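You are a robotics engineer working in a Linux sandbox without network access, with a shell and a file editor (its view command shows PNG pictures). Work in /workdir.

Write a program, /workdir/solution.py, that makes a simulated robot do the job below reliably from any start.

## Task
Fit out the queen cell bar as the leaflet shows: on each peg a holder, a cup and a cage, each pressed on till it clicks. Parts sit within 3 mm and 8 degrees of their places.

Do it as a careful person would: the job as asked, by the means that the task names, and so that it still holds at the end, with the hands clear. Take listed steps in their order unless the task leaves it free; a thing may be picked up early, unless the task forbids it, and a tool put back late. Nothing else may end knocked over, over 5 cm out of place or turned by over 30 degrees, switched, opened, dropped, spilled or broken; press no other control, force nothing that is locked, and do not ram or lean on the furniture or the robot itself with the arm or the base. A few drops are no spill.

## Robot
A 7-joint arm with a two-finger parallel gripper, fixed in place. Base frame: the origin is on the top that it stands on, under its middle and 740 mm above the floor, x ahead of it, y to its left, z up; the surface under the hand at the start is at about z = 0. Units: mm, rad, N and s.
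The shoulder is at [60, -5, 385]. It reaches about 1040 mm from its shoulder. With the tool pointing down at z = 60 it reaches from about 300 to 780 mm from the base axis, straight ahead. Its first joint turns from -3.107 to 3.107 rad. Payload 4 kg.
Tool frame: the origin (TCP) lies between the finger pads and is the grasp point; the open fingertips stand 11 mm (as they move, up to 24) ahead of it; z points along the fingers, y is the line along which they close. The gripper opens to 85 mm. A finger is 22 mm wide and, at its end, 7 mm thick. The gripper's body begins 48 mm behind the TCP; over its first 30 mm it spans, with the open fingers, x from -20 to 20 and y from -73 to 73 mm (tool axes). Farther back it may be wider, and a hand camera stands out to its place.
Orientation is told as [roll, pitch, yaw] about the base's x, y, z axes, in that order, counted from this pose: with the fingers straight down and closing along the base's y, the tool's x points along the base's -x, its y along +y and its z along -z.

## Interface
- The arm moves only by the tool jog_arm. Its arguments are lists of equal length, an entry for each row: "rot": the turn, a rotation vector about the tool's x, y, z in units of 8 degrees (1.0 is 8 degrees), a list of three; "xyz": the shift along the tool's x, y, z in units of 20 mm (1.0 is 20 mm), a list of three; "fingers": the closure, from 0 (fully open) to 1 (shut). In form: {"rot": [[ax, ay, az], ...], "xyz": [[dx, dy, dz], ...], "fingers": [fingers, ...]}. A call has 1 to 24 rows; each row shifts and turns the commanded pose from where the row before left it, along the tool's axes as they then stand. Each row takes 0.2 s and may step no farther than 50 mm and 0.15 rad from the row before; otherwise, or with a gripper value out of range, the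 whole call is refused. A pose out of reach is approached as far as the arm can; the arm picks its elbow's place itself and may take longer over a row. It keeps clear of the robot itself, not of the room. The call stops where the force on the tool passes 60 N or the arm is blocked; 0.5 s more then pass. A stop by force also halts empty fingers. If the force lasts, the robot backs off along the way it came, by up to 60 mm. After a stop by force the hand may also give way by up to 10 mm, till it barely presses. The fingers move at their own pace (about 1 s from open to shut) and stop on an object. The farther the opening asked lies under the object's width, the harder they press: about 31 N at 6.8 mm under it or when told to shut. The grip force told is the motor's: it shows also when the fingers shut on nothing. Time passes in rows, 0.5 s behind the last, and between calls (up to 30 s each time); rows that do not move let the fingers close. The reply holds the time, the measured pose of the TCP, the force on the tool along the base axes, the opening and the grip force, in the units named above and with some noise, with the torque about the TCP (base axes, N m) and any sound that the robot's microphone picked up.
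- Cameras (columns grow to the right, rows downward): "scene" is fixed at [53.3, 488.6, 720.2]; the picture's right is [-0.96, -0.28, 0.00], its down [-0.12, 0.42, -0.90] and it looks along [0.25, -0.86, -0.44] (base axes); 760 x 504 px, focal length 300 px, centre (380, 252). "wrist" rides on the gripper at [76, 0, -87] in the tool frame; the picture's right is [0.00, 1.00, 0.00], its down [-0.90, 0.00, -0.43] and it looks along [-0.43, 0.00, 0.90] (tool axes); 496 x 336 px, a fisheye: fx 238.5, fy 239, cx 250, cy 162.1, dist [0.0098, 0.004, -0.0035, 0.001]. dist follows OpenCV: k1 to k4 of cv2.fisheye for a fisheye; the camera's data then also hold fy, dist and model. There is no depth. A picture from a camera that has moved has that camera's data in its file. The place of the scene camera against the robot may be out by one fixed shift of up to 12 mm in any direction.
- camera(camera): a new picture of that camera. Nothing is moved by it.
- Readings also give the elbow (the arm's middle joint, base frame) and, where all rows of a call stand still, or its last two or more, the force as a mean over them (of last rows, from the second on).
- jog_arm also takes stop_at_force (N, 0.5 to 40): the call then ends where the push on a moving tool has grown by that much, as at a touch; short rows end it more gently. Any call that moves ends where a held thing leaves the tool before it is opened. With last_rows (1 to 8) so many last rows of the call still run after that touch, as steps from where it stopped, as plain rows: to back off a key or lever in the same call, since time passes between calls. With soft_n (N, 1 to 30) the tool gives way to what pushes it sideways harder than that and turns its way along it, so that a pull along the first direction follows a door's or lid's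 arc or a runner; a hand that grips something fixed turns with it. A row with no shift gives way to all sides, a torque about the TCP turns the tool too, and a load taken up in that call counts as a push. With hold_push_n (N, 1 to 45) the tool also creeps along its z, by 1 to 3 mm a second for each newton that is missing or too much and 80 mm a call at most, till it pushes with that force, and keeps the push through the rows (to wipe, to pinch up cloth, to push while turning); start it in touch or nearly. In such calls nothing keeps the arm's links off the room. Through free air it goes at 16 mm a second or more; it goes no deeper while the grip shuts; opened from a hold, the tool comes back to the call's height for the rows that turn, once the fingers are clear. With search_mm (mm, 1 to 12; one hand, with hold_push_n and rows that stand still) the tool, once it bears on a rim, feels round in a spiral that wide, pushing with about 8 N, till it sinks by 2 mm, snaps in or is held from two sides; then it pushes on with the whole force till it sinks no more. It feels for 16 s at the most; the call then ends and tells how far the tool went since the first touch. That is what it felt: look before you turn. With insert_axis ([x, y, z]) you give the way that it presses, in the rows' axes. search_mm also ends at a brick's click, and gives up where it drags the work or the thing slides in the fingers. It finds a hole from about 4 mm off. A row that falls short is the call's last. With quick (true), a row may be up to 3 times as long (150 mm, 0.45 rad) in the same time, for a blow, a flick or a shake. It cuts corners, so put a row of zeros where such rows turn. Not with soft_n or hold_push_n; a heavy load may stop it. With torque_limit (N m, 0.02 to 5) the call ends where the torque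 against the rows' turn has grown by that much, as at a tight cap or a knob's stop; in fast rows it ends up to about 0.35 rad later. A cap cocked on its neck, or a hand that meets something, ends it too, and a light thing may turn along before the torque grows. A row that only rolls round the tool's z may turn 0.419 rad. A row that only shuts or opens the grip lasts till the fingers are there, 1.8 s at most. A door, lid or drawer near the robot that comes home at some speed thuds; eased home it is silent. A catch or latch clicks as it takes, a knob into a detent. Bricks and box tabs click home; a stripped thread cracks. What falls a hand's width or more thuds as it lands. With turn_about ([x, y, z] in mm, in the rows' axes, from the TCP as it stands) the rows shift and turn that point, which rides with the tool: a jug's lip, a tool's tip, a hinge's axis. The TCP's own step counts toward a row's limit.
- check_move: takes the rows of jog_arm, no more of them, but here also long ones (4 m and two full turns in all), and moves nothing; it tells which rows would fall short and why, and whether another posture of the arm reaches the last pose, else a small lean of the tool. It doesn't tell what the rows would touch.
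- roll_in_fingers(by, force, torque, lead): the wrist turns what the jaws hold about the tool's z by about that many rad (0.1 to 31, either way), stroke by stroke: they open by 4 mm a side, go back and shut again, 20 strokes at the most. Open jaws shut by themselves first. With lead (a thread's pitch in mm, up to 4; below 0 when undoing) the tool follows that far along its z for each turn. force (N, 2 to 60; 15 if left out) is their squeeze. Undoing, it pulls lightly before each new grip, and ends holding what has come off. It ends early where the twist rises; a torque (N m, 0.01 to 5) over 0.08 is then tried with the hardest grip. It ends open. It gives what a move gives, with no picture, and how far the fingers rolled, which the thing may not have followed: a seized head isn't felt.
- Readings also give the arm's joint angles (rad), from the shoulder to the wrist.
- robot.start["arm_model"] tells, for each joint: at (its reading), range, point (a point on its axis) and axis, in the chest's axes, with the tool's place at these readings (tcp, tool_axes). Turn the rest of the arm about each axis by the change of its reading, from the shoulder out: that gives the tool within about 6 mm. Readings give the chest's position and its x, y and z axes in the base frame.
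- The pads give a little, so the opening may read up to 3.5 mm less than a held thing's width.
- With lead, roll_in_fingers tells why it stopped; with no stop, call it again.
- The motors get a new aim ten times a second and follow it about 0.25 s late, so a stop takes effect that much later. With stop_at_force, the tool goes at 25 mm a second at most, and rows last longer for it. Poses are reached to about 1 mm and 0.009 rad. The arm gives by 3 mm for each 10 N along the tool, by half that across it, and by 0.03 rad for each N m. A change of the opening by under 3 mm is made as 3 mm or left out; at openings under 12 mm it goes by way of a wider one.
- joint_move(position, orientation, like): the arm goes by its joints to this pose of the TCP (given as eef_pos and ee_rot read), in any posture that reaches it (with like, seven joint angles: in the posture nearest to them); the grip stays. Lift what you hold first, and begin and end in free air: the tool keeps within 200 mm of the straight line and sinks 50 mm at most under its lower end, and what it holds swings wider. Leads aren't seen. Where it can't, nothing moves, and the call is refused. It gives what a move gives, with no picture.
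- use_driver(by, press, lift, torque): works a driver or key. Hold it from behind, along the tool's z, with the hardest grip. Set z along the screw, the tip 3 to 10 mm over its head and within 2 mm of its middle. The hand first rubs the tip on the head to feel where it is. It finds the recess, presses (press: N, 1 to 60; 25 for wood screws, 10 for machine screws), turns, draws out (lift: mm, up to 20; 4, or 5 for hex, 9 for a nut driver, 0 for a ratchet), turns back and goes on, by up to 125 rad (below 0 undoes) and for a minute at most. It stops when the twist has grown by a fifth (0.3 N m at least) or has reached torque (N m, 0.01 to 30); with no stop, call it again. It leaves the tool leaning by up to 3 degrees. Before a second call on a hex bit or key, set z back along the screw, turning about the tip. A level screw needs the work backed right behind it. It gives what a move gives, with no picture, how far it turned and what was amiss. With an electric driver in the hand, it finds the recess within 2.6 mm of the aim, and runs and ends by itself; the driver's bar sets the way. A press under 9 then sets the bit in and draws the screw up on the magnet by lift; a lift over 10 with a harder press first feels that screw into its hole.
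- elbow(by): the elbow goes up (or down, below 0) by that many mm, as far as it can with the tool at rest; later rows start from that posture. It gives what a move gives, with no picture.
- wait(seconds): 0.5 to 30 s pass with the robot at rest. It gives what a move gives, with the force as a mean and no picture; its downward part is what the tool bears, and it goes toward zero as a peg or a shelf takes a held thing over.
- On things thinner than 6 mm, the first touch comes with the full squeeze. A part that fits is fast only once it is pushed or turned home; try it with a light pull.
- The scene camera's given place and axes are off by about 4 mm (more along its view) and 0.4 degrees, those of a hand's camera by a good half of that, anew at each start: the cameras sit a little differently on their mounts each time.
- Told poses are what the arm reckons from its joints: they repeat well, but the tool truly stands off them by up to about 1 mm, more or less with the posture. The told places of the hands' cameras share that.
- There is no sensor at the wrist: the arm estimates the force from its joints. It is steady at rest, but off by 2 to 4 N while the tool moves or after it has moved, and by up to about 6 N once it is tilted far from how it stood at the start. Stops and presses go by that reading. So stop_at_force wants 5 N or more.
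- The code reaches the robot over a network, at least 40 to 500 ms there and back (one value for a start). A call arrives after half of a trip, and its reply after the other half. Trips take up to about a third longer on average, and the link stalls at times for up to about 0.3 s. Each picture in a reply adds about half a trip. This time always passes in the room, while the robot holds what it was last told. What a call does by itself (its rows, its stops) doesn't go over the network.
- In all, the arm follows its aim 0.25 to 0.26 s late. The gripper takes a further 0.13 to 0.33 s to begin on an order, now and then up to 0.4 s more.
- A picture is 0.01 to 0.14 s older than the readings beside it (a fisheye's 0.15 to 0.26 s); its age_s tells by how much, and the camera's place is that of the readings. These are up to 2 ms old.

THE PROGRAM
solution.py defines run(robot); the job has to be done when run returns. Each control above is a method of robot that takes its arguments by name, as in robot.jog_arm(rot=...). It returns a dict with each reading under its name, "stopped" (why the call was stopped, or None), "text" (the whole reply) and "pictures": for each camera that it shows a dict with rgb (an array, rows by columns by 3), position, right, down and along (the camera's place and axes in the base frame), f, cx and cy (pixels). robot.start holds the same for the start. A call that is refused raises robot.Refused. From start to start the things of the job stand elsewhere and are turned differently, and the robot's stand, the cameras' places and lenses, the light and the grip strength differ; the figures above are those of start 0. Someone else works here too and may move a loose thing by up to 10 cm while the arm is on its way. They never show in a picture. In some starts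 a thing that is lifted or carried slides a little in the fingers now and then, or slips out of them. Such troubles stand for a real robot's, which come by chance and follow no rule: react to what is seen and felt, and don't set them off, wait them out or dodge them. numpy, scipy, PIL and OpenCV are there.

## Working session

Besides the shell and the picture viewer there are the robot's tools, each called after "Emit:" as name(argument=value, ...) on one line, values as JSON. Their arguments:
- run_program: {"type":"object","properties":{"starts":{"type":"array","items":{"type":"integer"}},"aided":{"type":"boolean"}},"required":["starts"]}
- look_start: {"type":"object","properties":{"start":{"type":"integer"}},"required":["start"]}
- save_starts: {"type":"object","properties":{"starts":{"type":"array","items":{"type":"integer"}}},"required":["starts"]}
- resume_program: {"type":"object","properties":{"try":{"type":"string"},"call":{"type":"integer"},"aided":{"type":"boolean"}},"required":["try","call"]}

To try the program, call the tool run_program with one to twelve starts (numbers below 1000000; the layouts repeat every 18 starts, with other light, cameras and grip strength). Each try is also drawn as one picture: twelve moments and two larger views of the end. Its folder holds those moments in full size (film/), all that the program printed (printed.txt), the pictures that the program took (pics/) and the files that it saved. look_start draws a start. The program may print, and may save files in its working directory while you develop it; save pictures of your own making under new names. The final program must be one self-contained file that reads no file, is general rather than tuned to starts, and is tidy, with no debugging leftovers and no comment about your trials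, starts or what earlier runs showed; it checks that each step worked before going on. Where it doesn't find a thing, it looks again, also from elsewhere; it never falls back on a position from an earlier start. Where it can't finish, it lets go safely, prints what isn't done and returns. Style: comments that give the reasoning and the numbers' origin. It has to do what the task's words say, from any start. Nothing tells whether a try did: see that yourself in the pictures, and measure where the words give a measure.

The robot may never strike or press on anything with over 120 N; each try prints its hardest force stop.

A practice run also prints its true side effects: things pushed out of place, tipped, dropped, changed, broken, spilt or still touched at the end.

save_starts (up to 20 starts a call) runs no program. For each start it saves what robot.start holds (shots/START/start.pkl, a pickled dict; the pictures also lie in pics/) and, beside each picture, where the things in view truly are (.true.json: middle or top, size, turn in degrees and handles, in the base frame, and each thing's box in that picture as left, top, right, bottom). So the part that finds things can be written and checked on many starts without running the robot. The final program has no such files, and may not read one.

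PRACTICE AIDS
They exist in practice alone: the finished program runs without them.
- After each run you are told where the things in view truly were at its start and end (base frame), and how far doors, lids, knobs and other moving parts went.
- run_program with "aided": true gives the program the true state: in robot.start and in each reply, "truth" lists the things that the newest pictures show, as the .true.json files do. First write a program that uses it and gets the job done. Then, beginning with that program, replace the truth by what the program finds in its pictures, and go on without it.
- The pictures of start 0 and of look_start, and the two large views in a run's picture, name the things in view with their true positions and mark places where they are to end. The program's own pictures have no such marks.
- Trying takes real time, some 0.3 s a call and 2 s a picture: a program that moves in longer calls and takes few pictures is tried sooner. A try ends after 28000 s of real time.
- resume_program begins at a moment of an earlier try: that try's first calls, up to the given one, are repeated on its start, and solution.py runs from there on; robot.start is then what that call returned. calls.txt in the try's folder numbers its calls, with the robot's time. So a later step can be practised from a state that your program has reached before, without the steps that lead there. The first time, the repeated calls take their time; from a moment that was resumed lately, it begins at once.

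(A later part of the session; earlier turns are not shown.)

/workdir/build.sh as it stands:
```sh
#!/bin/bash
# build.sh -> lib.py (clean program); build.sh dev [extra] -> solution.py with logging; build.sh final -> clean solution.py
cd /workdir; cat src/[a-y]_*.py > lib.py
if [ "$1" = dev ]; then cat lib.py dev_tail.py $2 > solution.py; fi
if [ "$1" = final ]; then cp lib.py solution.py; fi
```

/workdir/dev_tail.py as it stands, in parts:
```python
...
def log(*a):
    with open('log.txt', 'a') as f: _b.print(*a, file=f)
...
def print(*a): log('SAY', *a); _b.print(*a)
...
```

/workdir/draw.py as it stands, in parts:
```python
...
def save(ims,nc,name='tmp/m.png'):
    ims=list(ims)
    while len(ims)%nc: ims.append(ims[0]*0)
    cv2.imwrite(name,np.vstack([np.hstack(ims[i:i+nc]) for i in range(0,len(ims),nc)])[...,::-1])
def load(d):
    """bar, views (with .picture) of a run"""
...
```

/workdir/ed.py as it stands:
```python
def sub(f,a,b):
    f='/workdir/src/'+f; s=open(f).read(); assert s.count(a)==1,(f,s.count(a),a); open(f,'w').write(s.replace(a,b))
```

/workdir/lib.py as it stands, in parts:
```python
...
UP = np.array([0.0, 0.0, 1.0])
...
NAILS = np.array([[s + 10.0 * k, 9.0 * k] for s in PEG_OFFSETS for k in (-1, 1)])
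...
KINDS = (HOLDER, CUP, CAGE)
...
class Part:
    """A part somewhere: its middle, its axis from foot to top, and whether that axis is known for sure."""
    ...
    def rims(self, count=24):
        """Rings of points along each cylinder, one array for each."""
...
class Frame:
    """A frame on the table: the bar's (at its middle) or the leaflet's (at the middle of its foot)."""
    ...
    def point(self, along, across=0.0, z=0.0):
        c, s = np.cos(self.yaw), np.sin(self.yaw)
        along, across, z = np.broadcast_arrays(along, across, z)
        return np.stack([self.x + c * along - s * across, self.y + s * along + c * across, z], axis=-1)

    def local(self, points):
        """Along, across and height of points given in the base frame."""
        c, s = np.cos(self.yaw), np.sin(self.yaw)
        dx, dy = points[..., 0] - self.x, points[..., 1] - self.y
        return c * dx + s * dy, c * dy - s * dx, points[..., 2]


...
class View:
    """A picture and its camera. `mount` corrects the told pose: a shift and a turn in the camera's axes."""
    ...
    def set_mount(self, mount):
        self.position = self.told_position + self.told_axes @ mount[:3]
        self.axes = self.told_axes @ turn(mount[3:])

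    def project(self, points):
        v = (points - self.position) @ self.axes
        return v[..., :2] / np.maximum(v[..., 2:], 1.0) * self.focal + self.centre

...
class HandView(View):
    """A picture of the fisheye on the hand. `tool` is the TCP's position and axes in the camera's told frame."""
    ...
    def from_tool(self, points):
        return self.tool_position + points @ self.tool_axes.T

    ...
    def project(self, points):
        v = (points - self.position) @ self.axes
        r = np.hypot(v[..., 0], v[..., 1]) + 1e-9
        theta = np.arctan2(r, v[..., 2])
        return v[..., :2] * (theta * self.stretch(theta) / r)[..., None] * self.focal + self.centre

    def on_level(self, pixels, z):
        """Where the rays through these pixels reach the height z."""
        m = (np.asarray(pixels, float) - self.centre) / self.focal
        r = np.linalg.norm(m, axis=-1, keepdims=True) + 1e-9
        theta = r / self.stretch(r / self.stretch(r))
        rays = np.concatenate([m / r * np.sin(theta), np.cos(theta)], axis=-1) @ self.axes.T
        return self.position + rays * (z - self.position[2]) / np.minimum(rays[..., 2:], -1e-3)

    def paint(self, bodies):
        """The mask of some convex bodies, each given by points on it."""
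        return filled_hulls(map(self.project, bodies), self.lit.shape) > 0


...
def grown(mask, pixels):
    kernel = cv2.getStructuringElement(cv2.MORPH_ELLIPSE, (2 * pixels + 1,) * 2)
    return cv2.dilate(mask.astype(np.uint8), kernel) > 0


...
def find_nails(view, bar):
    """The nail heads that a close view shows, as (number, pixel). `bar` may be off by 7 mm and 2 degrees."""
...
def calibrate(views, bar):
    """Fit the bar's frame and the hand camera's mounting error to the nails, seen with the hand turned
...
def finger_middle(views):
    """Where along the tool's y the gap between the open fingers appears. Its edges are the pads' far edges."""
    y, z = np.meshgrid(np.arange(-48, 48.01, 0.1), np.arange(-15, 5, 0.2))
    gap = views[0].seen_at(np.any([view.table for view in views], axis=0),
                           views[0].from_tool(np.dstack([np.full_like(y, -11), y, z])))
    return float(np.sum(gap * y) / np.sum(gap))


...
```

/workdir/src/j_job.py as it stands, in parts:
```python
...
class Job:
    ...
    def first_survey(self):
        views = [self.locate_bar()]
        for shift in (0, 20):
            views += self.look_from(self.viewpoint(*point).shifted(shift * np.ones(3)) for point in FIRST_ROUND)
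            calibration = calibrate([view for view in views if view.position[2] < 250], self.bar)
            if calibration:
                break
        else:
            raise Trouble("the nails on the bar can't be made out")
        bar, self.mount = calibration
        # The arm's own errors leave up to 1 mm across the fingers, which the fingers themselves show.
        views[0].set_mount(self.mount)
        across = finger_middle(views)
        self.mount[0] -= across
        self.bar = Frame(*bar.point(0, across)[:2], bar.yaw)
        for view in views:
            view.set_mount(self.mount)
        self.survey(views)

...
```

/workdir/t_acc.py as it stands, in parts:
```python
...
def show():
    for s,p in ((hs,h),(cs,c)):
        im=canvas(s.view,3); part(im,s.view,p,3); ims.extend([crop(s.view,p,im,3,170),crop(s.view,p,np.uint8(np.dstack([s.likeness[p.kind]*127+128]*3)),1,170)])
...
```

View /workdir/tmp/m.png

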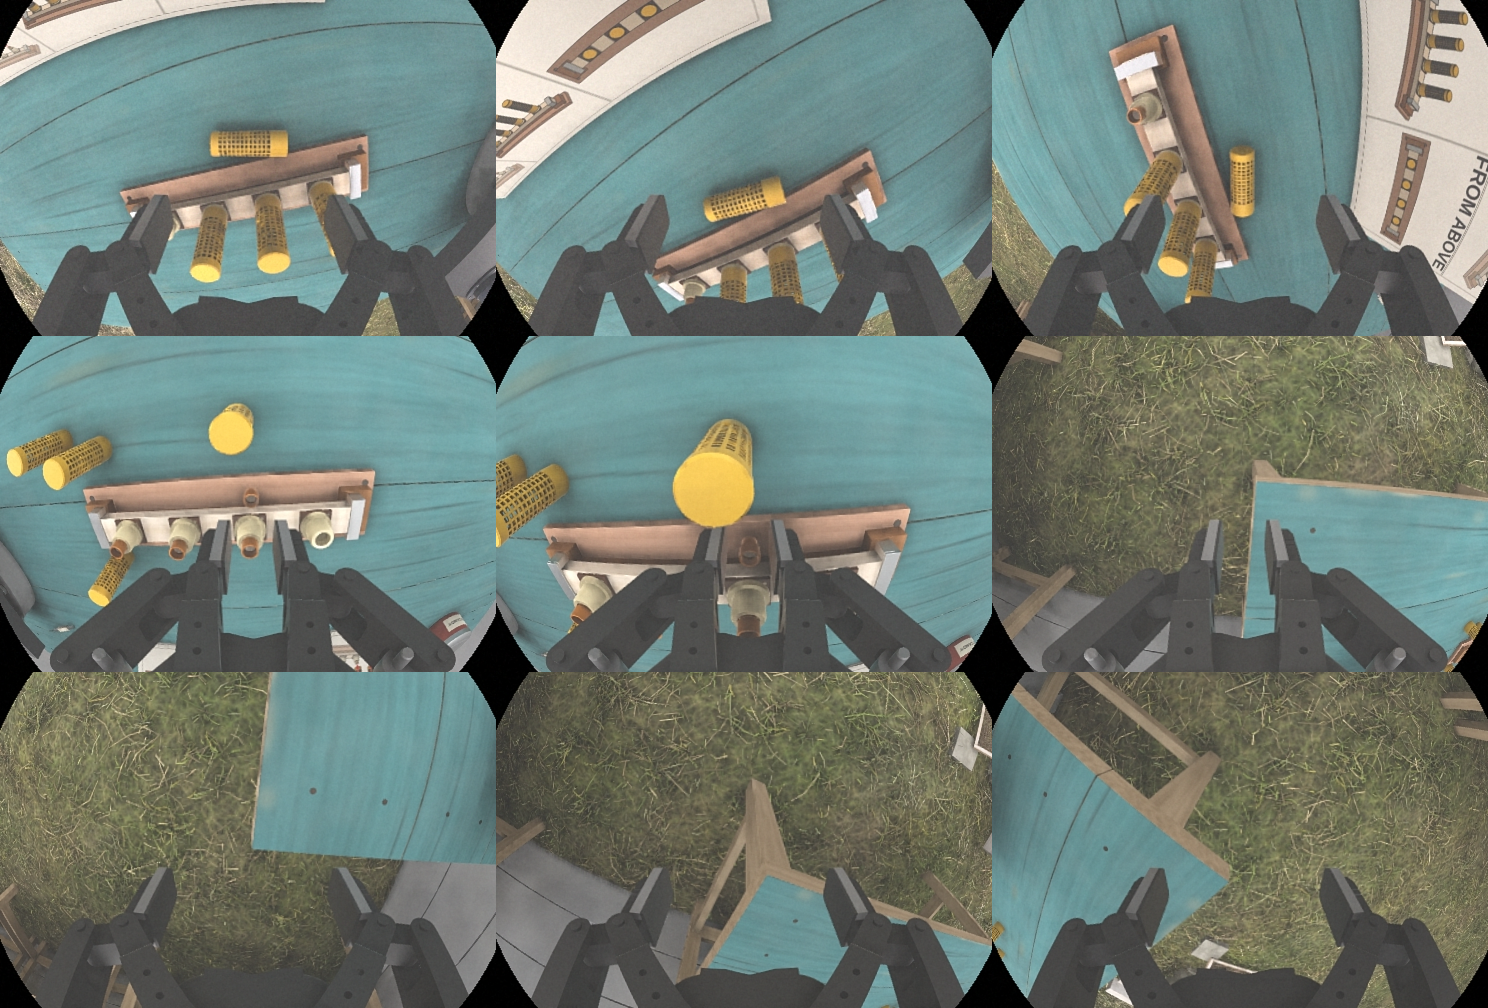

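```bash
cd /workdir; ./L 022_start1077 460 640 230 | grep -E "TOUCH$|TAKE"; ls runs/022_start1077 runs/022_start1077/film; cat data.py; ./L 022_start1001 300 316 200;  ./L 022_start1001 448 462 230
```

```text
TAKE G(cage[401.4 202.6  12.6][8.6 5.1 0. ]S [-59.2   0.    0. ] 8.0 E)
464 take>jog_arm 23 t857 [407.6, 196.0, 28.5] [0.001, -0.003, 2.11] F [-0.8, 1.4, 1.6] o 84.9 0.0 stopped in row 23: TOUCH
TAKE G(cage[401.1 202.3  12.6][ 8.6  5.1 -0. ]S [-59.2   0.    0. ] 8.0 E)
491 take>jog_arm 23 t920 [407.3, 196.1, 28.3] [0.0, -0.007, 2.12] F [0.3, 0.2, 1.5] o 84.9 0.2 stopped in row 23: TOUCH
TAKE G(cage[401.1 202.5  12.6][ 8.6  5.1 -0. ]S [-59.2   0.    0. ] 8.0 E)
518 take>jog_arm 23 t983 [407.2, 196.9, 28.8] [0.0, -0.003, 2.119] F [1.7, 0.4, 2.4] o 84.9 0.1 stopped in row 23: TOUCH
TAKE G(cage[400.7 202.3  12.6][ 8.6  5.1 -0. ]S [-59.2   0.    0. ] 8.0 E)
546 take>jog_arm 23 t1047 [406.5, 197.0, 28.3] [-0.002, -0.005, 2.114] F [0.4, 0.2, 1.3] o 84.9 0.1 stopped in row 23: TOUCH
TAKE G(cage[400.9 202.5  12.6][ 8.6  5.1 -0. ]S [-59.2   0.    0. ] 8.0 E)
574 take>jog_arm 23 t1112 [406.7, 196.7, 28.5] [0.0, -0.002, 2.112] F [-1.4, 0.0, 2.4] o 84.9 0.0 stopped in row 23: TOUCH
TAKE G(cage[400.9 202.6  12.6][ 8.6  5.1 -0. ]S [-59.2   0.    0. ] 8.0 E)
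601 take>jog_arm 23 t1176 [406.0, 196.1, 28.1] [0.0, -0.009, 2.115] F [0.7, -0.5, 3.1] o 84.9 0.0 stopped in row 23: TOUCH
TAKE G(cage[401.1 202.3  12.6][ 8.6  5.1 -0. ]S [-59.2   0.    0. ] 8.0 E)
629 take>jog_arm 23 t1240 [406.3, 195.5, 28.5] [-0.002, -0.004, 2.112] F [1.3, -0.6, 1.7] o 84.9 0.0 stopped in row 23: TOUCH
runs/022_start1077:
cal.pkl
calls.txt
film
film.png
log.txt
pics
pics.seq
printed.txt
solution.py

runs/022_start1077/film:
00_0s.png
01_67s.png
02_104s.png
03_132s.png
04_192s.png
05_285s.png
06_402s.png
07_557s.png
08_770s.png
09_904s.png
10_1066s.png
11_1244s.png
import pickle,glob,numpy as np
def survey(s): return pickle.load(open(f'/workdir/runs/00{6 if s<9 else 7}_start{s}/pics.pkl','rb'))
def truth(P):
    T={}
    for p in P:
        for t in p['truth']: T[(t['name'],tuple(t['centre']))]=t
    return list(T.values())
def seq(d):
    P=[]
    with open(d+'/pics.seq','rb') as f:
        while True:
            try: P.append(pickle.load(f))
            except EOFError: return P
300 press_on>jog_arm 2 t695 [476.6, 17.4, 105.6] [0.005, 0.007, 3.138] F [1.2, -2.1, -1.6] o 28.0 0.1 
TAKE G(cup[333.3  76.8   8.5][ 0.  0. 10.]S [-4.3  0.   0. ] 0.0 )
301 take>travel>jog_arm 8 t697 [333.4, 77.0, 108.5] [0.002, 0.003, 3.067] F [2.0, -1.6, -2.0] o 24.0 0.2 
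302 take>look PIC 91 [('cell cup', [334.0, 75.0, 9.0], 0, [0.0, 17.0])]
303 take>jog_arm 1 t699 [333.4, 77.0, 108.4] [0.002, 0.003, 3.067] F [1.8, -1.6, -2.0] o 24.0 0.1 
304 take>jog_arm 15 t703 [334.0, 77.1, 34.1] [0.002, 0.003, 3.067] F [0.2, -1.7, 0.3] o 24.0 0.1 
305 take>look PIC 92 [('cell cup', [334.0, 75.0, 9.0], 0, [0.0, 17.0])]
306 take>set_fingers>jog_arm 3 t706 [333.9, 77.1, 34.6] [0.002, 0.005, 3.067] F [0.1, -1.3, 0.8] o 12.0 26.5 
307 take>look PIC 93 [('cell cup', [334.0, 77.0, 9.0], 1, [0.0, 17.0])]
HELD cup[333.6  76.8   8.5][ 0.  0. 10.]S cup[-0.4  0.  26.1][  0.   0. -10.]S
308 press_on>travel>jog_arm 16 t710 [531.0, 17.7, 119.3] [0.0, 0.004, 3.14] F [0.2, -0.5, -0.5] o 12.0 26.4 
309 press_on>jog_arm 3 t712 [531.3, 17.5, 103.7] [0.0, 0.004, 3.14] F [0.5, -1.4, 0.0] o 12.0 26.7 
310 press_on>settle>jog_arm 2 t713 [531.5, 17.6, 102.4] [0.003, -0.003, -3.135] F [0.8, -1.8, -1.0] o 12.0 26.9 
311 press_on>look PIC 94 [('cup holder', [531.0, 15.0, 46.0], 0, [36.0, 56.0]), ('cell cup', [531.0, 17.0, 76.0], 1, [68.0, 85.0])]
SAY the cup has slid in the fingers; looking again
312 free_hand>put_down>travel>jog_arm 12 t718 [452.1, 188.1, 118.3] [-0.002, -0.002, -2.695] F [0.4, -1.2, -1.0] o 12.0 26.5 
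313 free_hand>put_down>look PIC 95 [('cell cup', [452.0, 188.0, 92.0], 1, [84.0, 101.0])]
314 free_hand>put_down>jog_arm 16 t723 [451.6, 187.8, 41.4] [-0.002, -0.002, -2.695] F [1.0, -2.0, -1.2] o 12.0 27.1 
315 free_hand>put_down>jog_arm 13 t727 [452.4, 187.7, 34.6] [-0.002, -0.002, -2.695] F [1.6, -1.1, -0.9] o 12.0 26.6 stopped in row 13: TOUCH
316 free_hand>put_down>set_fingers>jog_arm 3 t729 [452.4, 187.7, 34.5] [-0.002, -0.002, -2.695] F [1.8, -1.2, -1.5] o 24.0 0.1 
PUT cup[452.  188.    8.5][ 0.  0. 10.]
448 take>travel>jog_arm 15 t1036 [411.0, -41.2, 137.4] [-0.004, 0.002, 1.63] F [-0.2, -0.4, -1.3] o 37.6 0.1 
449 take>look PIC 136 [('roller cage', [410.0, -44.0, 36.0], 0, [0.0, 72.0])]
450 take>jog_arm 1 t1038 [411.5, -42.3, 137.5] [-0.004, 0.002, 1.63] F [0.2, -1.2, -2.5] o 37.6 0.1 
451 take>jog_arm 14 t1041 [411.6, -41.8, 68.0] [-0.004, 0.002, 1.63] F [-1.5, -2.1, 0.9] o 37.6 0.1 
452 take>settle>jog_arm 2 t1043 [412.2, -42.8, 69.5] [-0.004, 0.002, 1.63] F [-1.3, -2.8, 0.9] o 37.6 0.0 
453 take>look PIC 137 [('roller cage', [410.0, -44.0, 36.0], 0, [0.0, 72.0])]
454 take>set_fingers>jog_arm 3 t1045 [412.2, -42.7, 69.5] [0.004, 0.005, 1.631] F [0.5, -1.6, 0.5] o 24.4 26.7 
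455 take>look PIC 138 [('roller cage', [411.0, -44.0, 36.0], 0, [0.0, 72.0])]
HELD cage[411.9 -42.3  36. ][ 0.  0. 10.]S cage[-0.6  0.  33.5][  0.   0. -10.]S
456 press_on>travel>jog_arm 19 t1051 [532.5, 17.3, 193.3] [0.004, -0.004, -3.14] F [0.4, -1.3, -0.5] o 23.6 26.5 
457 press_on>jog_arm 5 t1052 [531.8, 16.6, 137.7] [0.004, -0.004, -3.14] F [0.1, -0.8, -0.5] o 23.6 27.2 
458 press_on>look PIC 139 [('cup holder', [531.0, 15.0, 46.0], 0, [36.0, 56.0]), ('roller cage', [531.0, 16.0, 104.0], 1, [68.0, 140.0]), ('cell cup', [531.0, 15.0, 58.0], 0, [49.0, 66.0])]
SAY the cage has slid in the fingers; looking again
459 free_hand>put_down>travel>jog_arm 12 t1059 [429.2, 116.8, 193.6] [-0.005, -0.003, -2.314] F [1.0, -2.0, -2.1] o 23.6 26.8 
460 free_hand>put_down>look PIC 140 [('roller cage', [428.0, 116.0, 160.0], 1, [124.0, 196.0])]
461 free_hand>put_down>jog_arm 24 t1065 [428.9, 116.5, 78.3] [-0.003, -0.003, -2.314] F [0.6, -2.2, -0.6] o 23.6 26.9 
462 free_hand>put_down>jog_arm 13 t1069 [429.2, 116.6, 69.6] [-0.003, -0.003, -2.314] F [-0.5, -1.8, -0.4] o 23.6 26.8 stopped in row 13: TOUCH
```

```bash
cd /workdir; cat t_held.py t_y.py; ls runs | sed 's/_start/ /' | awk '{a[$1]=a[$1]" "$2} END{for(k in a) print k, a[k]}' | sort; du -sh runs; cat runs/022_start1001/printed.txt
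```

```text
from draw import *
import glob,sys
for d in sorted(glob.glob('runs/'+sys.argv[1]+'*')):
    last=None; out=[]
    for p in seq(d):
        if not 5<p['opening']<25 or p.get('model')!='fisheye': continue
        pos,ax=p['tcp']; T=[(t,(np.array(t['centre'])-pos)@ax) for t in p['truth'] or []]; T=[x for x in T if np.linalg.norm(x[1]-(0,0,25))<14]
        if not T: continue
        if p['who'].startswith('take'): last=T[0]
        elif last:
            dd=T[0][1]-last[1]
            if np.abs(dd).max()>1.4 or ('press' in p['who'] and T[0][0]['tilt']>2): out.append((p['call'],T[0][0]['name'],dd,T[0][0]['tilt']))
    print(d,out)
from draw import *
from data import *
import re,sys,glob
np.set_printoptions(precision=2,suppress=True,linewidth=200)
def load(d):
    P=seq(d); l=[l for l in open(d+'/log.txt') if l.startswith('MAP')][0]
    b=Frame(*map(float,re.findall(r'float64\(([^)]*)\)',l)[:3]))
    return P,b
def lateral(V,P):
    free=np.max([v.table for v in V],0); v=V[0]; p,R=P[1]['tcp']
    y,z=np.meshgrid(np.arange(-48,48.01,.1),np.arange(-15,5,.2))
    m=v.seen_at(free,p+np.dstack([y*0-11,y,z])@R.T)
    return (m*y).sum()/m.sum(), m.sum(1).mean()*.1
if __name__=='__main__':
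  for d in sorted(glob.glob('runs/010*')+glob.glob('runs/009*')):
    P,b=load(d); V=[View(p) for p in P[1:12]]
    b,m=calibrate([v for v in V if v.position[2]<250],b)
    for v in V: v.set_mount(m)
    print(d,'lateral',np.array(lateral(V,P)))
    for k,p in enumerate([p for p in P if 'press_on' in p['who']][0:8:2]):
        v=View(p,m); N=find_nails(v,b)
        print('  ',k,[(n,(np.array(b.local(v.on_level(px,36)))[:2]-NAILS[n]).round(1).tolist()) for n,px in N if n//2 in (k,k+1)])
002  1
003  0
004  0
005  0
006  0 1 2 3 4 5 6 7 8
007  10 11 12 13 14 15 16 17 9
008  2
009  1
010  0 2 3 4 5 6
011  10 11 2 7 8 9
012  12 13 14 15 16 17
013  0 12 16 9
014  12 15
015  0 15 3 4 5 6
020  1001 1007 1015 1034 1061 1077
021  2
022  1001 1007 1034 1057 1061 1077
3.7G	runs
a part has slipped from the fingers; looking again
a part has slipped from the fingers; looking again
the cup has slid in the fingers; looking again
a part has slipped from the fingers; looking again
the cage has slid in the fingers; looking again
4 of 4 holders are on
4 of 4 cups are on
4 of 4 cages are on
```

```bash
cd /workdir; cat > t_err.py <<'E'
from draw import *
import glob,sys
for d in sorted(sum([glob.glob('runs/'+a+'*') for a in sys.argv[1:]],[])):
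    try: bar,V=load(d)
    except Exception as e: continue
    pre=None; G=[]; S=[]
    for v in V:
        pos,ax=v.picture['tcp']
        T=[(t,np.array(t['centre'])) for t in v.truth if t['name'] in K and np.linalg.norm((np.array(t['centre'])-pos)@ax-(0,0,28))<12 and t['tilt']<5]
        if v.who.startswith('take') and T:
            if v.opening>23.9 and (T[0][0]['name']!='roller cage' or v.opening>30): pre=T[0][1]
            elif pre is not None: G.append(((T[0][1]-pre)@ax)[1]); pre=None
        if v.who.startswith('press_on') and T:
            H=[np.array(t['centre']) for t in v.truth if t['name']=='cup holder' and abs(t['centre'][2]-46)<2 and np.linalg.norm((t['centre']-pos)[:2])<10]
            if H: S.append(((T[0][1]-H[0])@ax)[:2])
    W=V[:11]
    b2,m=calibrate([v for v in W if v.position[2]<250],bar)
    W[0].set_mount(m)
    print(d[5:], 'across %.2f'%finger_middle(W),'mount',m[:3],(m[3:]*1000).round(1),'grip shift %.2f(%d)'%(np.mean(G),len(G)),'seat',np.mean(S,0),np.std(S,0),len(S))
E
python t_err.py 014 015 020 022 2>/dev/null
```

```text
014_start12 across -0.82 mount [-1.74  1.39 -5.07] [-5.9  5.4 -0.3] grip shift 0.90(12) seat [0.04 0.99] [0.62 0.35] 8
014_start15 across 0.39 mount [ 2.4  -0.78  4.29] [-1.6  4.5 -0.5] grip shift -0.84(11) seat [ 0.78 -0.49] [0.82 0.41] 7
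015_start0 across 0.33 mount [ 1.18 -0.41  0.02] [-0.7  3.7  3.4] grip shift -0.77(14) seat [ 0.41 -0.26] [0.97 0.41] 8
015_start15 across 0.65 mount [ 2.93 -0.73  4.06] [-1.7  3.2  0.9] grip shift -0.45(13) seat [ 0.7  -0.45] [1.33 0.41] 8
015_start3 across -0.32 mount [ 1.26  3.16 -1.56] [-1.1  0.7 -5. ] grip shift 0.54(14) seat [-0.03  0.53] [0.91 0.67] 8
015_start4 across 0.78 mount [-0.31  0.09  1.58] [-3.9  0.5  1.2] grip shift -1.25(15) seat [ 0.09 -1.27] [0.88 0.5 ] 8
015_start5 across 0.23 mount [-2.25  0.95 -1.35] [-2.   0.1 -0.4] grip shift -0.60(5) seat nan nan 0
015_start6 across -0.58 mount [0.67 1.48 1.53] [-5.7  0.8  3.6] grip shift 0.76(11) seat [0.62 1.02] [0.91 0.1 ] 8
020_start1001 across 0.96 mount [ 0.83  1.11 -0.84] [-0.5  4.2 -3.5] grip shift -1.62(4) seat nan nan 0
020_start1007 across 0.38 mount [-0.82  1.19 -4.79] [-1.5  1.1  1.1] grip shift -0.76(9) seat [ 0.95 -1.03] [0.12 0.04] 3
020_start1015 across -0.34 mount [-1.44 -3.18  2.25] [-2.3  2.6  1.4] grip shift 0.77(14) seat [-0.23  0.84] [0.67 0.58] 8
020_start1034 across 0.09 mount [1.68 0.37 0.67] [-0.5  2.9 -4.2] grip shift 0.01(10) seat [ 0.06 -0.1 ] [0.   0.06] 3
020_start1061 across 0.09 mount [-1.08  0.11 -3.84] [-2.4  0.  -2.1] grip shift -0.55(9) seat [ 1.04 -0.03] [0.03 0.04] 3
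020_start1077 across 0.46 mount [ 0.96  0.16 -3.11] [-8.5  2.9  0.5] grip shift -0.73(4) seat nan nan 0
022_start1001 across 1.10 mount [ 0.91  0.99 -0.68] [-1.8  3.7 -5.4] grip shift -1.75(17) seat [-0.38 -1.62] [0.84 0.52] 9
022_start1007 across 0.51 mount [-0.97  0.9  -4.73] [-2.3  2.9  0.2] grip shift -0.73(14) seat [-0.   -1.02] [0.77 0.06] 7
022_start1034 across 0.20 mount [1.92 0.25 0.54] [-0.8  1.8 -4.4] grip shift -0.10(16) seat [ 0.12 -0.05] [0.82 0.1 ] 8
022_start1057 across -0.46 mount [-0.89  3.6   1.63] [-0.5 -4.1  1.8] grip shift 0.71(17) seat [0.27 1.03] [0.44 0.46] 8
022_start1061 across 0.15 mount [-0.89  0.27 -3.99] [-1.1 -0.7 -1.3] grip shift 0.01(10) seat [0.63 0.37] [0.48 0.49] 3
022_start1077 across 0.35 mount [ 0.77  0.12 -3.22] [-8.5  3.7  0.9] grip shift -0.41(16) seat [ 0.75 -0.32] [0.65 0.51] 7
```

```bash
cd /workdir; grep -n "finger_middle\|across" old/lib_v1.py | head -20; sed -n '/^def finger_middle/,/^def /p' old/lib_v1.py; grep -n -A8 "= finger_middle" old/lib_v1.py; grep -n -A8 "^class Pose" old/lib_v1.py | head -30; cat start0/pics/000_wrist.json
```

```text
117:    def point(self, along, across=0.0, z=0.0):
119:        along, across, z = np.broadcast_arrays(along, across, z)
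120:        return np.stack([self.x + c * along - s * across, self.y + s * along + c * across, z], axis=-1)
123:        """Along, across and height of points given in the base frame."""
219:    along, across = np.meshgrid(ticks, ticks[np.abs(ticks) < reach + 15])
222:        rgb = view.seen_at(view.rgb, frame.point(along, across, PLATE_Z - 1)) + 0.05
230:            best_score, best = score[at], Frame(*frame.point(along[at], across[at])[:2], frame.yaw)
237:    along, across = np.meshgrid(np.arange(-104, 104, step), np.arange(-24, 24, step))
238:    light = np.log(view.seen_at(view.rgb.mean(axis=2), bar.point(along, across, PLATE_Z)) + 0.05)
246:                     for k, grid in ((1, across), (0, along)))
261:            t = across[row - 6 + i, 0] + step * peak_offset(*patch[i - 1:i + 2, j])
286:def finger_middle(views):
300:    For each direction across the line of sight it is the point of the rims that lies farthest that way.
437:            along, across, _ = self.leaflet.local(clutter)
438:            clutter = clutter[(np.abs(along) > LEAFLET_LENGTH / 2 + 12) | (across > 12)]
450:        along, across = np.meshgrid(*[np.arange(-640, 640, self.CELL)] * 2)
455:            cells = (frame.point(along, across)[..., :2] - self.corner) / self.CELL
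461:                best_score, best = score[at], Frame(*frame.point(along[at], across[at])[:2], yaw)
598:    """Grasps across the part's axis, each with a cost that counts the handling that it leaves to do."""
721:# Places to look from: along and across the bar, height, quarter turns from the bar's direction, lean.
def finger_middle(views):
    """Where along the tool's y the gap between the open fingers appears. Its edges are the pads' far edges."""
    position, axes, _ = views[0].hand
    y, z = np.meshgrid(np.arange(-48, 48.01, 0.1), np.arange(-15, 5, 0.2))
    gap = views[0].seen_at(np.any([view.table for view in views], axis=0),
                           position + np.dstack([np.full_like(y, -11), y, z]) @ axes.T)
    return float(np.sum(gap * y) / np.sum(gap))


# --------------------------------------------------------------------------------------------- the parts

def outline(kind, middles, axes, eye, count=12):
765:        off = finger_middle(views)
766-        log('LATERAL', off)
767-        self.mount[0] -= off
768-        self.bar = Frame(*self.bar.point(0, off)[:2], self.bar.yaw)
769-
770-    def survey(self):
771-        self.arm.move(self.arm.aim.at_height(200))
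772-        self.arm.opening = 85
773-        self.travel(Pose(self.bar.point(-20, 0, 300.0), self.bar.yaw))
513:class Pose:
514-    """A pose of the TCP. `yaw` is where the camera's side of the hand faces; `lean` swings the fingers that way."""
515-    position: np.ndarray
516-    yaw: float
517-    lean: float = 0.0
518-
519-    @property
520-    def axes(self):
521-        return turn(self.yaw * UP) @ turn((0, -self.lean, 0)) @ np.diag([1, -1, -1])
{"position": [431.4, -194.8, 378.1], "right": [-0.0006, 1.0, 0.0001], "down": [0.902, 0.0005, 0.4316], "along": [0.4316, 0.0004, -0.902], "f": 238.5, "cx": 250.0, "cy": 162.1, "fy": 239.0, "dist": [0.0098, 0.004, -0.0035, 0.001], "model": "fisheye", "age_s": 0.249}
```

```bash
cd /workdir; cat > t_err.py <<'E'
from draw import *
import glob,sys,pickle
OUT={}
for d in sorted(sum([glob.glob('runs/'+a+'*') for a in sys.argv[1:]],[])):
    try: bar,V=load(d); _,m0,tool=pickle.load(open(d+'/cal.pkl','rb'))
    except Exception as e: continue
    pre=None; G=[]; S=[]; Hh=[]
    for v in V:
        pos,ax=v.picture['tcp']
        T=[(t,np.array(t['centre'])) for t in v.truth if t['name'] in K and np.linalg.norm((np.array(t['centre'])-pos)@ax-(0,0,28))<12 and t['tilt']<5]
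        if v.who.startswith('take') and T:
            if v.opening>23.9 and (T[0][0]['name']!='roller cage' or v.opening>30): pre=T[0][1]
            elif pre is not None: G.append(((T[0][1]-pre)@ax)[1]); pre=None; Hh.append(((T[0][1]-pos)@ax)[1])
        if v.who.startswith('press_on') and T:
            H=[np.array(t['centre']) for t in v.truth if t['name']=='cup holder' and abs(t['centre'][2]-46)<2 and np.linalg.norm((t['centre']-pos)[:2])<10]
            if H: S.append(((T[0][1]-H[0])@ax)[:2])
    W=V[:11]
    b2,m=calibrate([v for v in W if v.position[2]<250],bar)
    for v in W: v.set_mount(m)
    sight=[(i,find_nails(v,b2)) for i,v in enumerate(W) if v.position[2]<250]
    OUT[d]=dict(bar=(bar.x,bar.y,bar.yaw),m0=m0,tool=tool,G=np.mean(G),S=np.mean(S,0) if S else np.full(2,np.nan),H=np.mean(Hh),sight=sight,pics=[{k:x for k,x in v.picture.items()} for v in W],b2=(b2.x,b2.y,b2.yaw),m=m,a=finger_middle(W))
    print(d[5:], 'across %.2f'%OUT[d]['a'],'applied-refit',(m0-m)[:3],'grip shift %.2f(%d)'%(np.mean(G),len(G)),'held y %.2f'%np.mean(Hh),'seat',OUT[d]['S'])
pickle.dump(OUT,open('err.pkl','wb'))
E
python t_err.py 014 015 020 022 2>/dev/null
```

```text
014_start12 across -0.82 applied-refit [0.89 0.45 0.02] grip shift 0.90(12) held y 0.08 seat [0.04 0.99]
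014_start15 across 0.39 applied-refit [-0.37  0.    0.05] grip shift -0.84(11) held y -0.26 seat [ 0.78 -0.49]
015_start0 across 0.33 applied-refit [-0.36 -0.03 -0.  ] grip shift -0.77(14) held y -0.25 seat [ 0.41 -0.26]
015_start15 across 0.65 applied-refit [-0.66 -0.    0.02] grip shift -0.45(13) held y -0.02 seat [ 0.7  -0.45]
015_start3 across -0.32 applied-refit [ 0.34  0.   -0.02] grip shift 0.54(14) held y 0.31 seat [-0.03  0.53]
015_start4 across 0.78 applied-refit [-0.79  0.01 -0.  ] grip shift -1.25(15) held y 0.20 seat [ 0.09 -1.27]
015_start5 across 0.23 applied-refit [-0.24  0.02  0.  ] grip shift -0.60(5) held y -0.26 seat [nan nan]
015_start6 across -0.58 applied-refit [ 0.56  0.01 -0.  ] grip shift 0.76(11) held y 0.25 seat [0.62 1.02]
020_start1001 across 0.96 applied-refit [-0.96 -0.3  -0.03] grip shift -1.62(4) held y -0.08 seat [nan nan]
020_start1007 across 0.38 applied-refit [-0.4  -0.02 -0.04] grip shift -0.76(9) held y 0.14 seat [ 0.95 -1.03]
020_start1015 across -0.34 applied-refit [ 0.3  -0.01  0.  ] grip shift 0.77(14) held y 0.07 seat [-0.23  0.84]
020_start1034 across 0.09 applied-refit [-0.12 -0.02 -0.02] grip shift 0.01(10) held y -0.16 seat [ 0.06 -0.1 ]
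020_start1061 across 0.09 applied-refit [-0.09  0.05 -0.02] grip shift -0.55(9) held y 0.23 seat [ 1.04 -0.03]
020_start1077 across 0.46 applied-refit [-0.42 -0.04  0.03] grip shift -0.73(4) held y 0.10 seat [nan nan]
022_start1001 across 1.10 applied-refit [-1.09  0.01  0.01] grip shift -1.75(17) held y 0.21 seat [-0.38 -1.62]
022_start1007 across 0.51 applied-refit [-0.47  0.27  0.05] grip shift -0.73(14) held y 0.12 seat [-0.   -1.02]
022_start1034 across 0.20 applied-refit [-0.24  0.02 -0.04] grip shift -0.10(16) held y -0.16 seat [ 0.12 -0.05]
022_start1057 across -0.46 applied-refit [ 0.48  0.02 -0.  ] grip shift 0.71(17) held y 0.06 seat [0.27 1.03]
022_start1061 across 0.15 applied-refit [-0.13  0.01  0.  ] grip shift 0.01(10) held y 0.46 seat [0.63 0.37]
022_start1077 across 0.35 applied-refit [-0.36  0.08 -0.04] grip shift -0.41(16) held y -0.08 seat [ 0.75 -0.32]
```

```bash
cd /workdir; cat > t_err2.py <<'E'
from draw import *
import pickle
O=pickle.load(open('err.pkl','rb'))
R=[]
for d,o in O.items():
    W=[HandView(p,o['m'],o['tool'],p['opening']) for p in o['pics']]
    b2=Frame(*o['b2']); bar0=Frame(*o['bar'])
    S=[(W[i],NAILS[[n for n,_ in N]],np.array([p for _,p in N])) for i,N in o['sight'] if N]
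    v=W[0]; fp=v.project(v.from_tool(np.array([-11,o['a'],-5.])))
    v.set_mount(o['m0']); a_after=finger_middle(W); hp=v.project(v.from_tool(np.array([0,0,100.])))
    def fit(rs,fw):
        spread=np.array([2.5]*3+[rs]*3)
        def f(x):
            r=[x[:6]]
            for view,n,px in S:
                view.set_mount(x[:6]*spread); r.append((view.project(Frame(*x[6:]).point(*n.T,36))-px).ravel()/.4)
            v.set_mount(x[:6]*spread); r.append(np.repeat((v.project(v.from_tool(np.array([-11,0,-5.])))-fp)[0]/.4,fw))
            return np.concatenate(r)
        s=least_squares(f,[0]*6+list(o['b2']),loss='soft_l1',x_scale=[1]*8+[.01]); m=s.x[:6]*spread; v.set_mount(m)
        q=v.from_tool(np.array([0,0,100.])); dq=(v.on_level(hp,q[2])-q)@v.tool_axes
        db=np.array(bar0.local(np.array([*s.x[6:8],0])))
        return m,o['G']+dq[1],o['S']+db[:2]*(1,-1),s.cost,finger_middle(W)
    out=[fit(.004,0),fit(.03,0),fit(.004,20),fit(.03,20)]
    print(d[5:].ljust(14),'a %.2f %.2f'%(o['a'],a_after),*['| t%.1f r%.0f G%.2f S%.2f c%.0f a%.2f'%(m[0],m[4]*1e3,g,s[1],c,a) for m,g,s,c,a in out])
    R.append([[g,s[0],s[1]] for m,g,s,c,a in out])
print(np.sqrt(np.nanmean(np.square(R),0)))
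E
python t_err2.py
```

```text
014_start12    a -0.82 0.00 | t-1.7 r5 G0.09 S0.17 c10 a-0.82 | t-2.1 r7 G0.10 S0.16 c8 a-0.96 | t-0.3 r-1 G0.13 S0.25 c13 a-0.00 | t-0.4 r-1 G0.11 S0.23 c11 a0.02
014_start15    a 0.39 0.00 | t2.4 r4 G-0.42 S-0.06 c12 a0.41 | t2.0 r6 G-0.40 S-0.07 c11 a0.26 | t1.7 r8 G-0.41 S-0.09 c13 a0.02 | t1.6 r9 G-0.39 S-0.09 c11 a0.02
015_start0     a 0.33 0.00 | t1.2 r4 G-0.43 S0.07 c5 a0.34 | t0.7 r6 G-0.42 S0.06 c4 a0.09 | t0.6 r7 G-0.43 S0.04 c6 a0.01 | t0.6 r7 G-0.42 S0.05 c4 a0.00
015_start15    a 0.65 0.00 | t2.9 r3 G0.20 S0.20 c6 a0.64 | t2.6 r5 G0.21 S0.19 c6 a0.48 | t1.8 r9 G0.19 S0.14 c8 a0.02 | t1.8 r9 G0.21 S0.15 c7 a0.02
015_start3     a -0.32 0.00 | t1.3 r1 G0.22 S0.22 c6 a-0.31 | t1.4 r0 G0.23 S0.22 c5 a-0.19 | t1.8 r-2 G0.23 S0.24 c6 a-0.00 | t1.7 r-2 G0.22 S0.24 c5 a0.01
015_start4     a 0.78 0.00 | t-0.3 r1 G-0.46 S-0.49 c6 a0.77 | t-0.3 r1 G-0.47 S-0.49 c5 a0.76 | t-1.6 r7 G-0.48 S-0.55 c9 a0.01 | t-1.7 r7 G-0.47 S-0.55 c7 a0.00
015_start5     a 0.23 0.00 | t-2.3 r0 G-0.38 Snan c5 a0.23 | t-2.2 r-0 G-0.39 Snan c4 a0.27 | t-2.6 r2 G-0.39 Snan c5 a0.00 | t-2.7 r2 G-0.39 Snan c5 a0.01
015_start6     a -0.58 -0.00 | t0.6 r1 G0.15 S0.42 c7 a-0.62 | t0.5 r2 G0.15 S0.42 c5 a-0.71 | t1.6 r-4 G0.17 S0.48 c9 a-0.01 | t1.7 r-4 G0.15 S0.47 c7 a-0.02
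020_start1001  a 0.96 -0.00 | t0.8 r4 G-0.68 Snan c5 a0.95 | t0.5 r6 G-0.66 Snan c4 a0.88 | t-0.9 r12 G-0.68 Snan c9 a0.04 | t-1.0 r13 G-0.65 Snan c7 a0.05
020_start1007  a 0.38 0.00 | t-0.9 r2 G-0.39 S-0.65 c6 a0.34 | t-1.1 r3 G-0.39 S-0.66 c6 a0.24 | t-1.5 r4 G-0.40 S-0.68 c6 a0.01 | t-1.5 r4 G-0.39 S-0.68 c6 a0.01
020_start1015  a -0.34 -0.00 | t-1.5 r3 G0.40 S0.47 c7 a-0.37 | t-1.8 r4 G0.40 S0.46 c6 a-0.51 | t-0.9 r-0 G0.41 S0.51 c7 a0.00 | t-0.9 r-0 G0.41 S0.50 c7 a0.01
020_start1034  a 0.09 0.00 | t1.6 r3 G0.08 S-0.02 c6 a0.06 | t1.4 r5 G0.11 S-0.03 c5 a0.02 | t1.5 r4 G0.08 S-0.03 c6 a-0.00 | t1.4 r4 G0.11 S-0.03 c5 a0.03
020_start1061  a 0.09 -0.00 | t-1.1 r0 G-0.49 S0.05 c6 a0.07 | t-1.0 r-0 G-0.49 S0.05 c6 a0.18 | t-1.2 r1 G-0.49 S0.04 c6 a-0.00 | t-1.3 r1 G-0.49 S0.04 c6 a0.01
020_start1077  a 0.46 0.00 | t0.9 r3 G-0.23 Snan c7 a0.46 | t0.8 r4 G-0.23 Snan c5 a0.37 | t0.1 r7 G-0.23 Snan c8 a0.02 | t0.1 r7 G-0.23 Snan c5 a0.02
022_start1001  a 1.10 -0.00 | t0.9 r4 G-0.63 S-0.51 c8 a1.11 | t0.7 r5 G-0.61 S-0.51 c6 a1.10 | t-1.1 r13 G-0.62 S-0.58 c13 a0.03 | t-1.2 r14 G-0.59 S-0.58 c10 a0.05
022_start1007  a 0.51 -0.00 | t-1.0 r3 G-0.18 S-0.48 c6 a0.52 | t-1.3 r4 G-0.17 S-0.49 c5 a0.40 | t-1.9 r7 G-0.18 S-0.52 c7 a0.01 | t-1.9 r8 G-0.17 S-0.52 c6 a0.02
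022_start1034  a 0.20 0.00 | t1.8 r2 G0.05 S0.10 c4 a0.14 | t1.7 r3 G0.06 S0.09 c4 a0.15 | t1.6 r3 G0.04 S0.08 c5 a0.00 | t1.5 r4 G0.06 S0.08 c4 a0.02
022_start1057  a -0.46 -0.00 | t-0.9 r-4 G0.23 S0.55 c7 a-0.46 | t-0.5 r-6 G0.21 S0.56 c6 a-0.33 | t-0.1 r-8 G0.23 S0.59 c8 a-0.01 | t0.0 r-9 G0.20 S0.59 c7 a-0.02
022_start1061  a 0.15 0.00 | t-0.9 r-1 G0.18 S0.54 c5 a0.15 | t-0.7 r-2 G0.17 S0.54 c5 a0.27 | t-1.1 r0 G0.17 S0.53 c6 a0.00 | t-1.2 r1 G0.17 S0.52 c6 a0.01
022_start1077  a 0.35 -0.00 | t0.8 r4 G-0.10 S-0.02 c8 a0.36 | t0.5 r5 G-0.09 S-0.03 c5 a0.24 | t0.1 r7 G-0.10 S-0.05 c8 a0.01 | t0.1 r7 G-0.09 S-0.04 c6 a0.01
[[0.35 0.53 0.37]
 [0.34 0.53 0.37]
 [0.35 0.53 0.4 ]
 [0.34 0.53 0.39]]
```

```bash
cd /workdir
python - <<'E'
from ed import sub
s=open('src/c_bar.py').read(); s=s[:s.index('\n\ndef finger_middle')]; open('src/c_bar.py','w').write(s)
sub('j_job.py','''        bar, self.mount = calibration
        # The arm's own errors leave up to 1 mm across the fingers, which the fingers themselves show.
        views[0].set_mount(self.mount)
        across = finger_middle(views)
        self.mount[0] -= across
        self.bar = Frame(*bar.point(0, across)[:2], bar.yaw)
''','''        self.bar, self.mount = calibration
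''')
E
./build.sh; cat t_sl.py; tail -c 200 src/c_bar.py
```

```text
from draw import *
import glob
def detail(v):
    l=np.log(v.rgb); return cv2.GaussianBlur(l,(0,0),0.8)-cv2.GaussianBlur(l,(0,0),2.5)
def detail2(v):
    l=cv2.GaussianBlur(np.log(v.rgb[...,0]),(0,0),0.8); return np.dstack([np.gradient(l,axis=0),3*np.gradient(cv2.GaussianBlur(v.warmth,(0,0),0.8),axis=0)])
R={}
G={k.name:[] for k in KINDS}
for d in sorted(glob.glob('runs/01[012]*')):
    bar,V=load(d)
    for a,b in zip(V,V[1:]):
        if a.who.endswith('take>look') and b.who.endswith('press_on>look'):
            kind=min(KINDS,key=lambda k:abs(k.grip_width-a.opening)); G[kind.name]+=[a.opening]
            held=Part(kind,np.array([0,0,24+kind.grip_z-kind.height/2]),-UP)
            m=~grown(~a.paint([a.from_tool(r) for r in held.rims()]),2)
            r,c=np.nonzero(m)
            for name,f in (('dog',detail),('grad',detail2)):
                A,B=f(a),f(b); out=[]
                for sel in (r>=0,r<np.median(r),r>=np.median(r)):
                    s=np.array([np.corrcoef(A[r[sel],c[sel]].ravel(),B[r[sel]+k,c[sel]].ravel())[0,1] for k in range(-12,13)])
                    out+=[s[11:14].max(),s[11:14].max()-np.delete(s,[11,12,13]).max()]
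                R.setdefault((kind.name,name),[]).append(out)
for k,v in R.items(): v=np.array(v); print(k,len(v),'min',v.min(0),'p10',np.percentile(v,10,0),'med',np.median(v,0))
for k,v in G.items(): print(k,np.percentile(v,[0,2,50,98,100]))
w], loss="soft_l1", x_scale=[1] * 8 + [0.01])
    if sum(np.sum(np.linalg.norm(m, axis=1) < 1.2) >= 3 for m in misses(fit.x)) < 3:
        return None
    return Frame(*fit.x[6:]), fit.x[:6] * spread
```

```bash
cd /workdir; cat > t_sl2.py <<'E'
from draw import *
import glob,pickle
PAIRS=[]
for d in sorted(sum([glob.glob('runs/'+a+'*') for a in ('010','011','012','014','015','020','022')],[])):
    try: bar,V=load(d)
    except Exception: continue
    for a,b in zip(V,V[1:]):
        if a.who.endswith('take>look') and b.who.endswith('press_on>look'):
            kind=min(KINDS,key=lambda k:abs(k.grip_width-a.opening))
            held=Part(kind,np.array([0,0,24+kind.grip_z-kind.height/2]),-UP)
            PAIRS.append((d,b.call,kind.name,a.paint([a.from_tool(r) for r in held.rims()])[130:336,190:310],a.rgb[130:336,190:310].copy(),b.rgb[130:336,190:310].copy()))
pickle.dump(PAIRS,open('pairs.pkl','wb'))
E
python t_sl2.py; cat > t_sl3.py <<'E'
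from draw import *
P=pickle.load(open('pairs.pkl','rb')); R=[]
for d,call,kind,m,a,b in P:
    r,c=np.nonzero(~grown(~m,2))
    old,new=(cv2.GaussianBlur(np.log(v),(0,0),.8)-cv2.GaussianBlur(np.log(v),(0,0),2.5) for v in (a,b))
    sh=np.arange(-14,15); s=np.array([np.corrcoef(old[r,c].ravel(),np.roll(new,k,0)[r,c].ravel())[0,1] for k in sh])
    R.append((s[abs(sh)>1].max()-s[abs(sh)<=1].max(),s[abs(sh)<=1].max(),sh[s.argmax()],kind,d,call,a,b,m))
R.sort(key=lambda r:-r[0]); print(len(R))
for r in R[:12]: print('%.2f %.2f'%r[:2],*r[2:6])
ims=[]
for r in R[:6]:
    for x in r[6:8]:
        im=cv2.resize(np.uint8(np.clip(x*60,0,255))[20:180],None,fx=2,fy=2); cs,_=cv2.findContours(cv2.resize(np.uint8(r[8])[20:180],None,fx=2,fy=2),0,1); cv2.drawContours(im,cs,-1,(255,0,0),1); ims.append(im)
save(ims,6)
E
python t_sl3.py
```

```text
402
0.17 0.28 3 cage runs/011_start2 323
0.09 0.36 -3 cage runs/022_start1001 458
0.07 -0.03 -5 cage runs/011_start9 463
0.06 0.11 -5 cup runs/022_start1001 311
-0.03 0.36 1 cage runs/012_start12 414
-0.03 0.67 -1 cup runs/010_start4 182
-0.04 0.38 -1 cup runs/010_start2 212
-0.04 0.48 -1 cup runs/015_start15 192
-0.07 0.45 -1 cup runs/010_start4 244
-0.07 0.64 -1 cup runs/012_start13 231
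-0.08 0.48 0 holder runs/011_start8 134
-0.08 0.16 0 cup runs/011_start11 290
```

View /workdir/tmp/m.png

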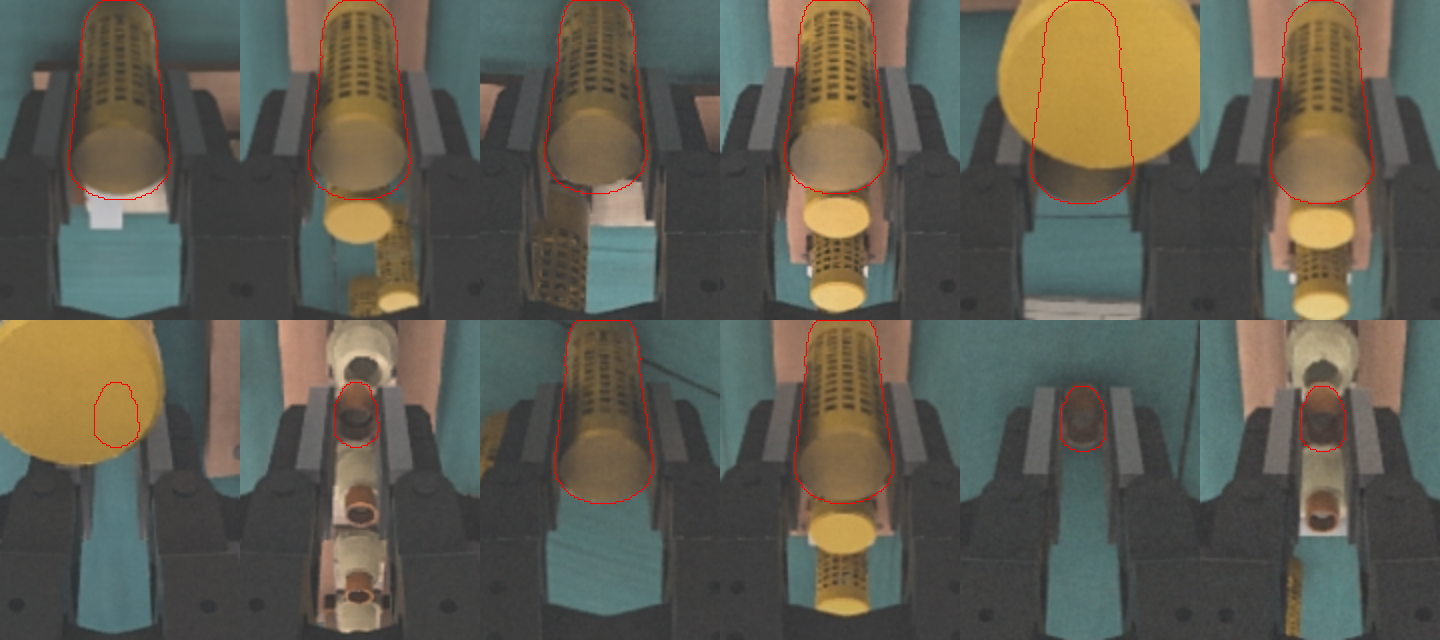

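```bash
cd /workdir; cat > tmp/v.py <<'E'
import sys; sys.path.insert(0,'.')
from draw import *
import glob
L=[]
for f in glob.glob('shots/*/start.pkl'):
    s=pickle.load(open(f,'rb')); v=View(s['pictures']['scene']); L.append((np.linalg.norm(v.position-s['eef_pos']),f,s,v))
L.sort(key=lambda x:x[0]); ims=[]; seen=[]
for d,f,s,v in L:
    if any(abs(d-x)<12 for x in seen): continue
    seen.append(d)
    ax=Rotation.from_euler('xyz',s['ee_rot']).as_matrix()@np.diag([-1.,1,-1]); pos=np.array(s['eef_pos'])
    c=v.project(pos+ax@(0,0,-100)); sc=5
    if not (30<c[0]<730 and 30<c[1]<470): continue
    im=cv2.resize(np.asarray(s['pictures']['scene']['rgb']),None,fx=sc,fy=sc,interpolation=cv2.INTER_CUBIC).copy()
    t=np.linspace(0,6.3,40)
    for r,z in ((47,-83),):
        cv2.polylines(im,[np.int32((v.project(pos+np.c_[r*np.cos(t),r*np.sin(t),z+0*t]@ax.T)+.5)*sc)],False,(255,0,0),1)
    n=int(360*300/d*sc); ims.append(cv2.resize(cv2.getRectSubPix(im,(n,n),tuple(c*sc)),(450,450))); print(f,d,(v.position-pos)@ax)
    if len(ims)==6: break
save(ims,3)
E
python tmp/v.py
```

```text
shots/1061/start.pkl 291.05729676474357 [ -62.5    64.85 -276.77]
shots/1042/start.pkl 318.83930121614554 [  78.95  226.64 -209.9 ]
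shots/1020/start.pkl 340.47549104157264 [ 117.56  218.24 -233.4 ]
shots/1059/start.pkl 361.10859862373815 [-164.1   213.98 -240.17]
shots/1071/start.pkl 391.9696671937766 [  36.2  318.7 -225.3]
shots/1017/start.pkl 413.02875202581237 [ 325.19  108.69 -230.28]
```

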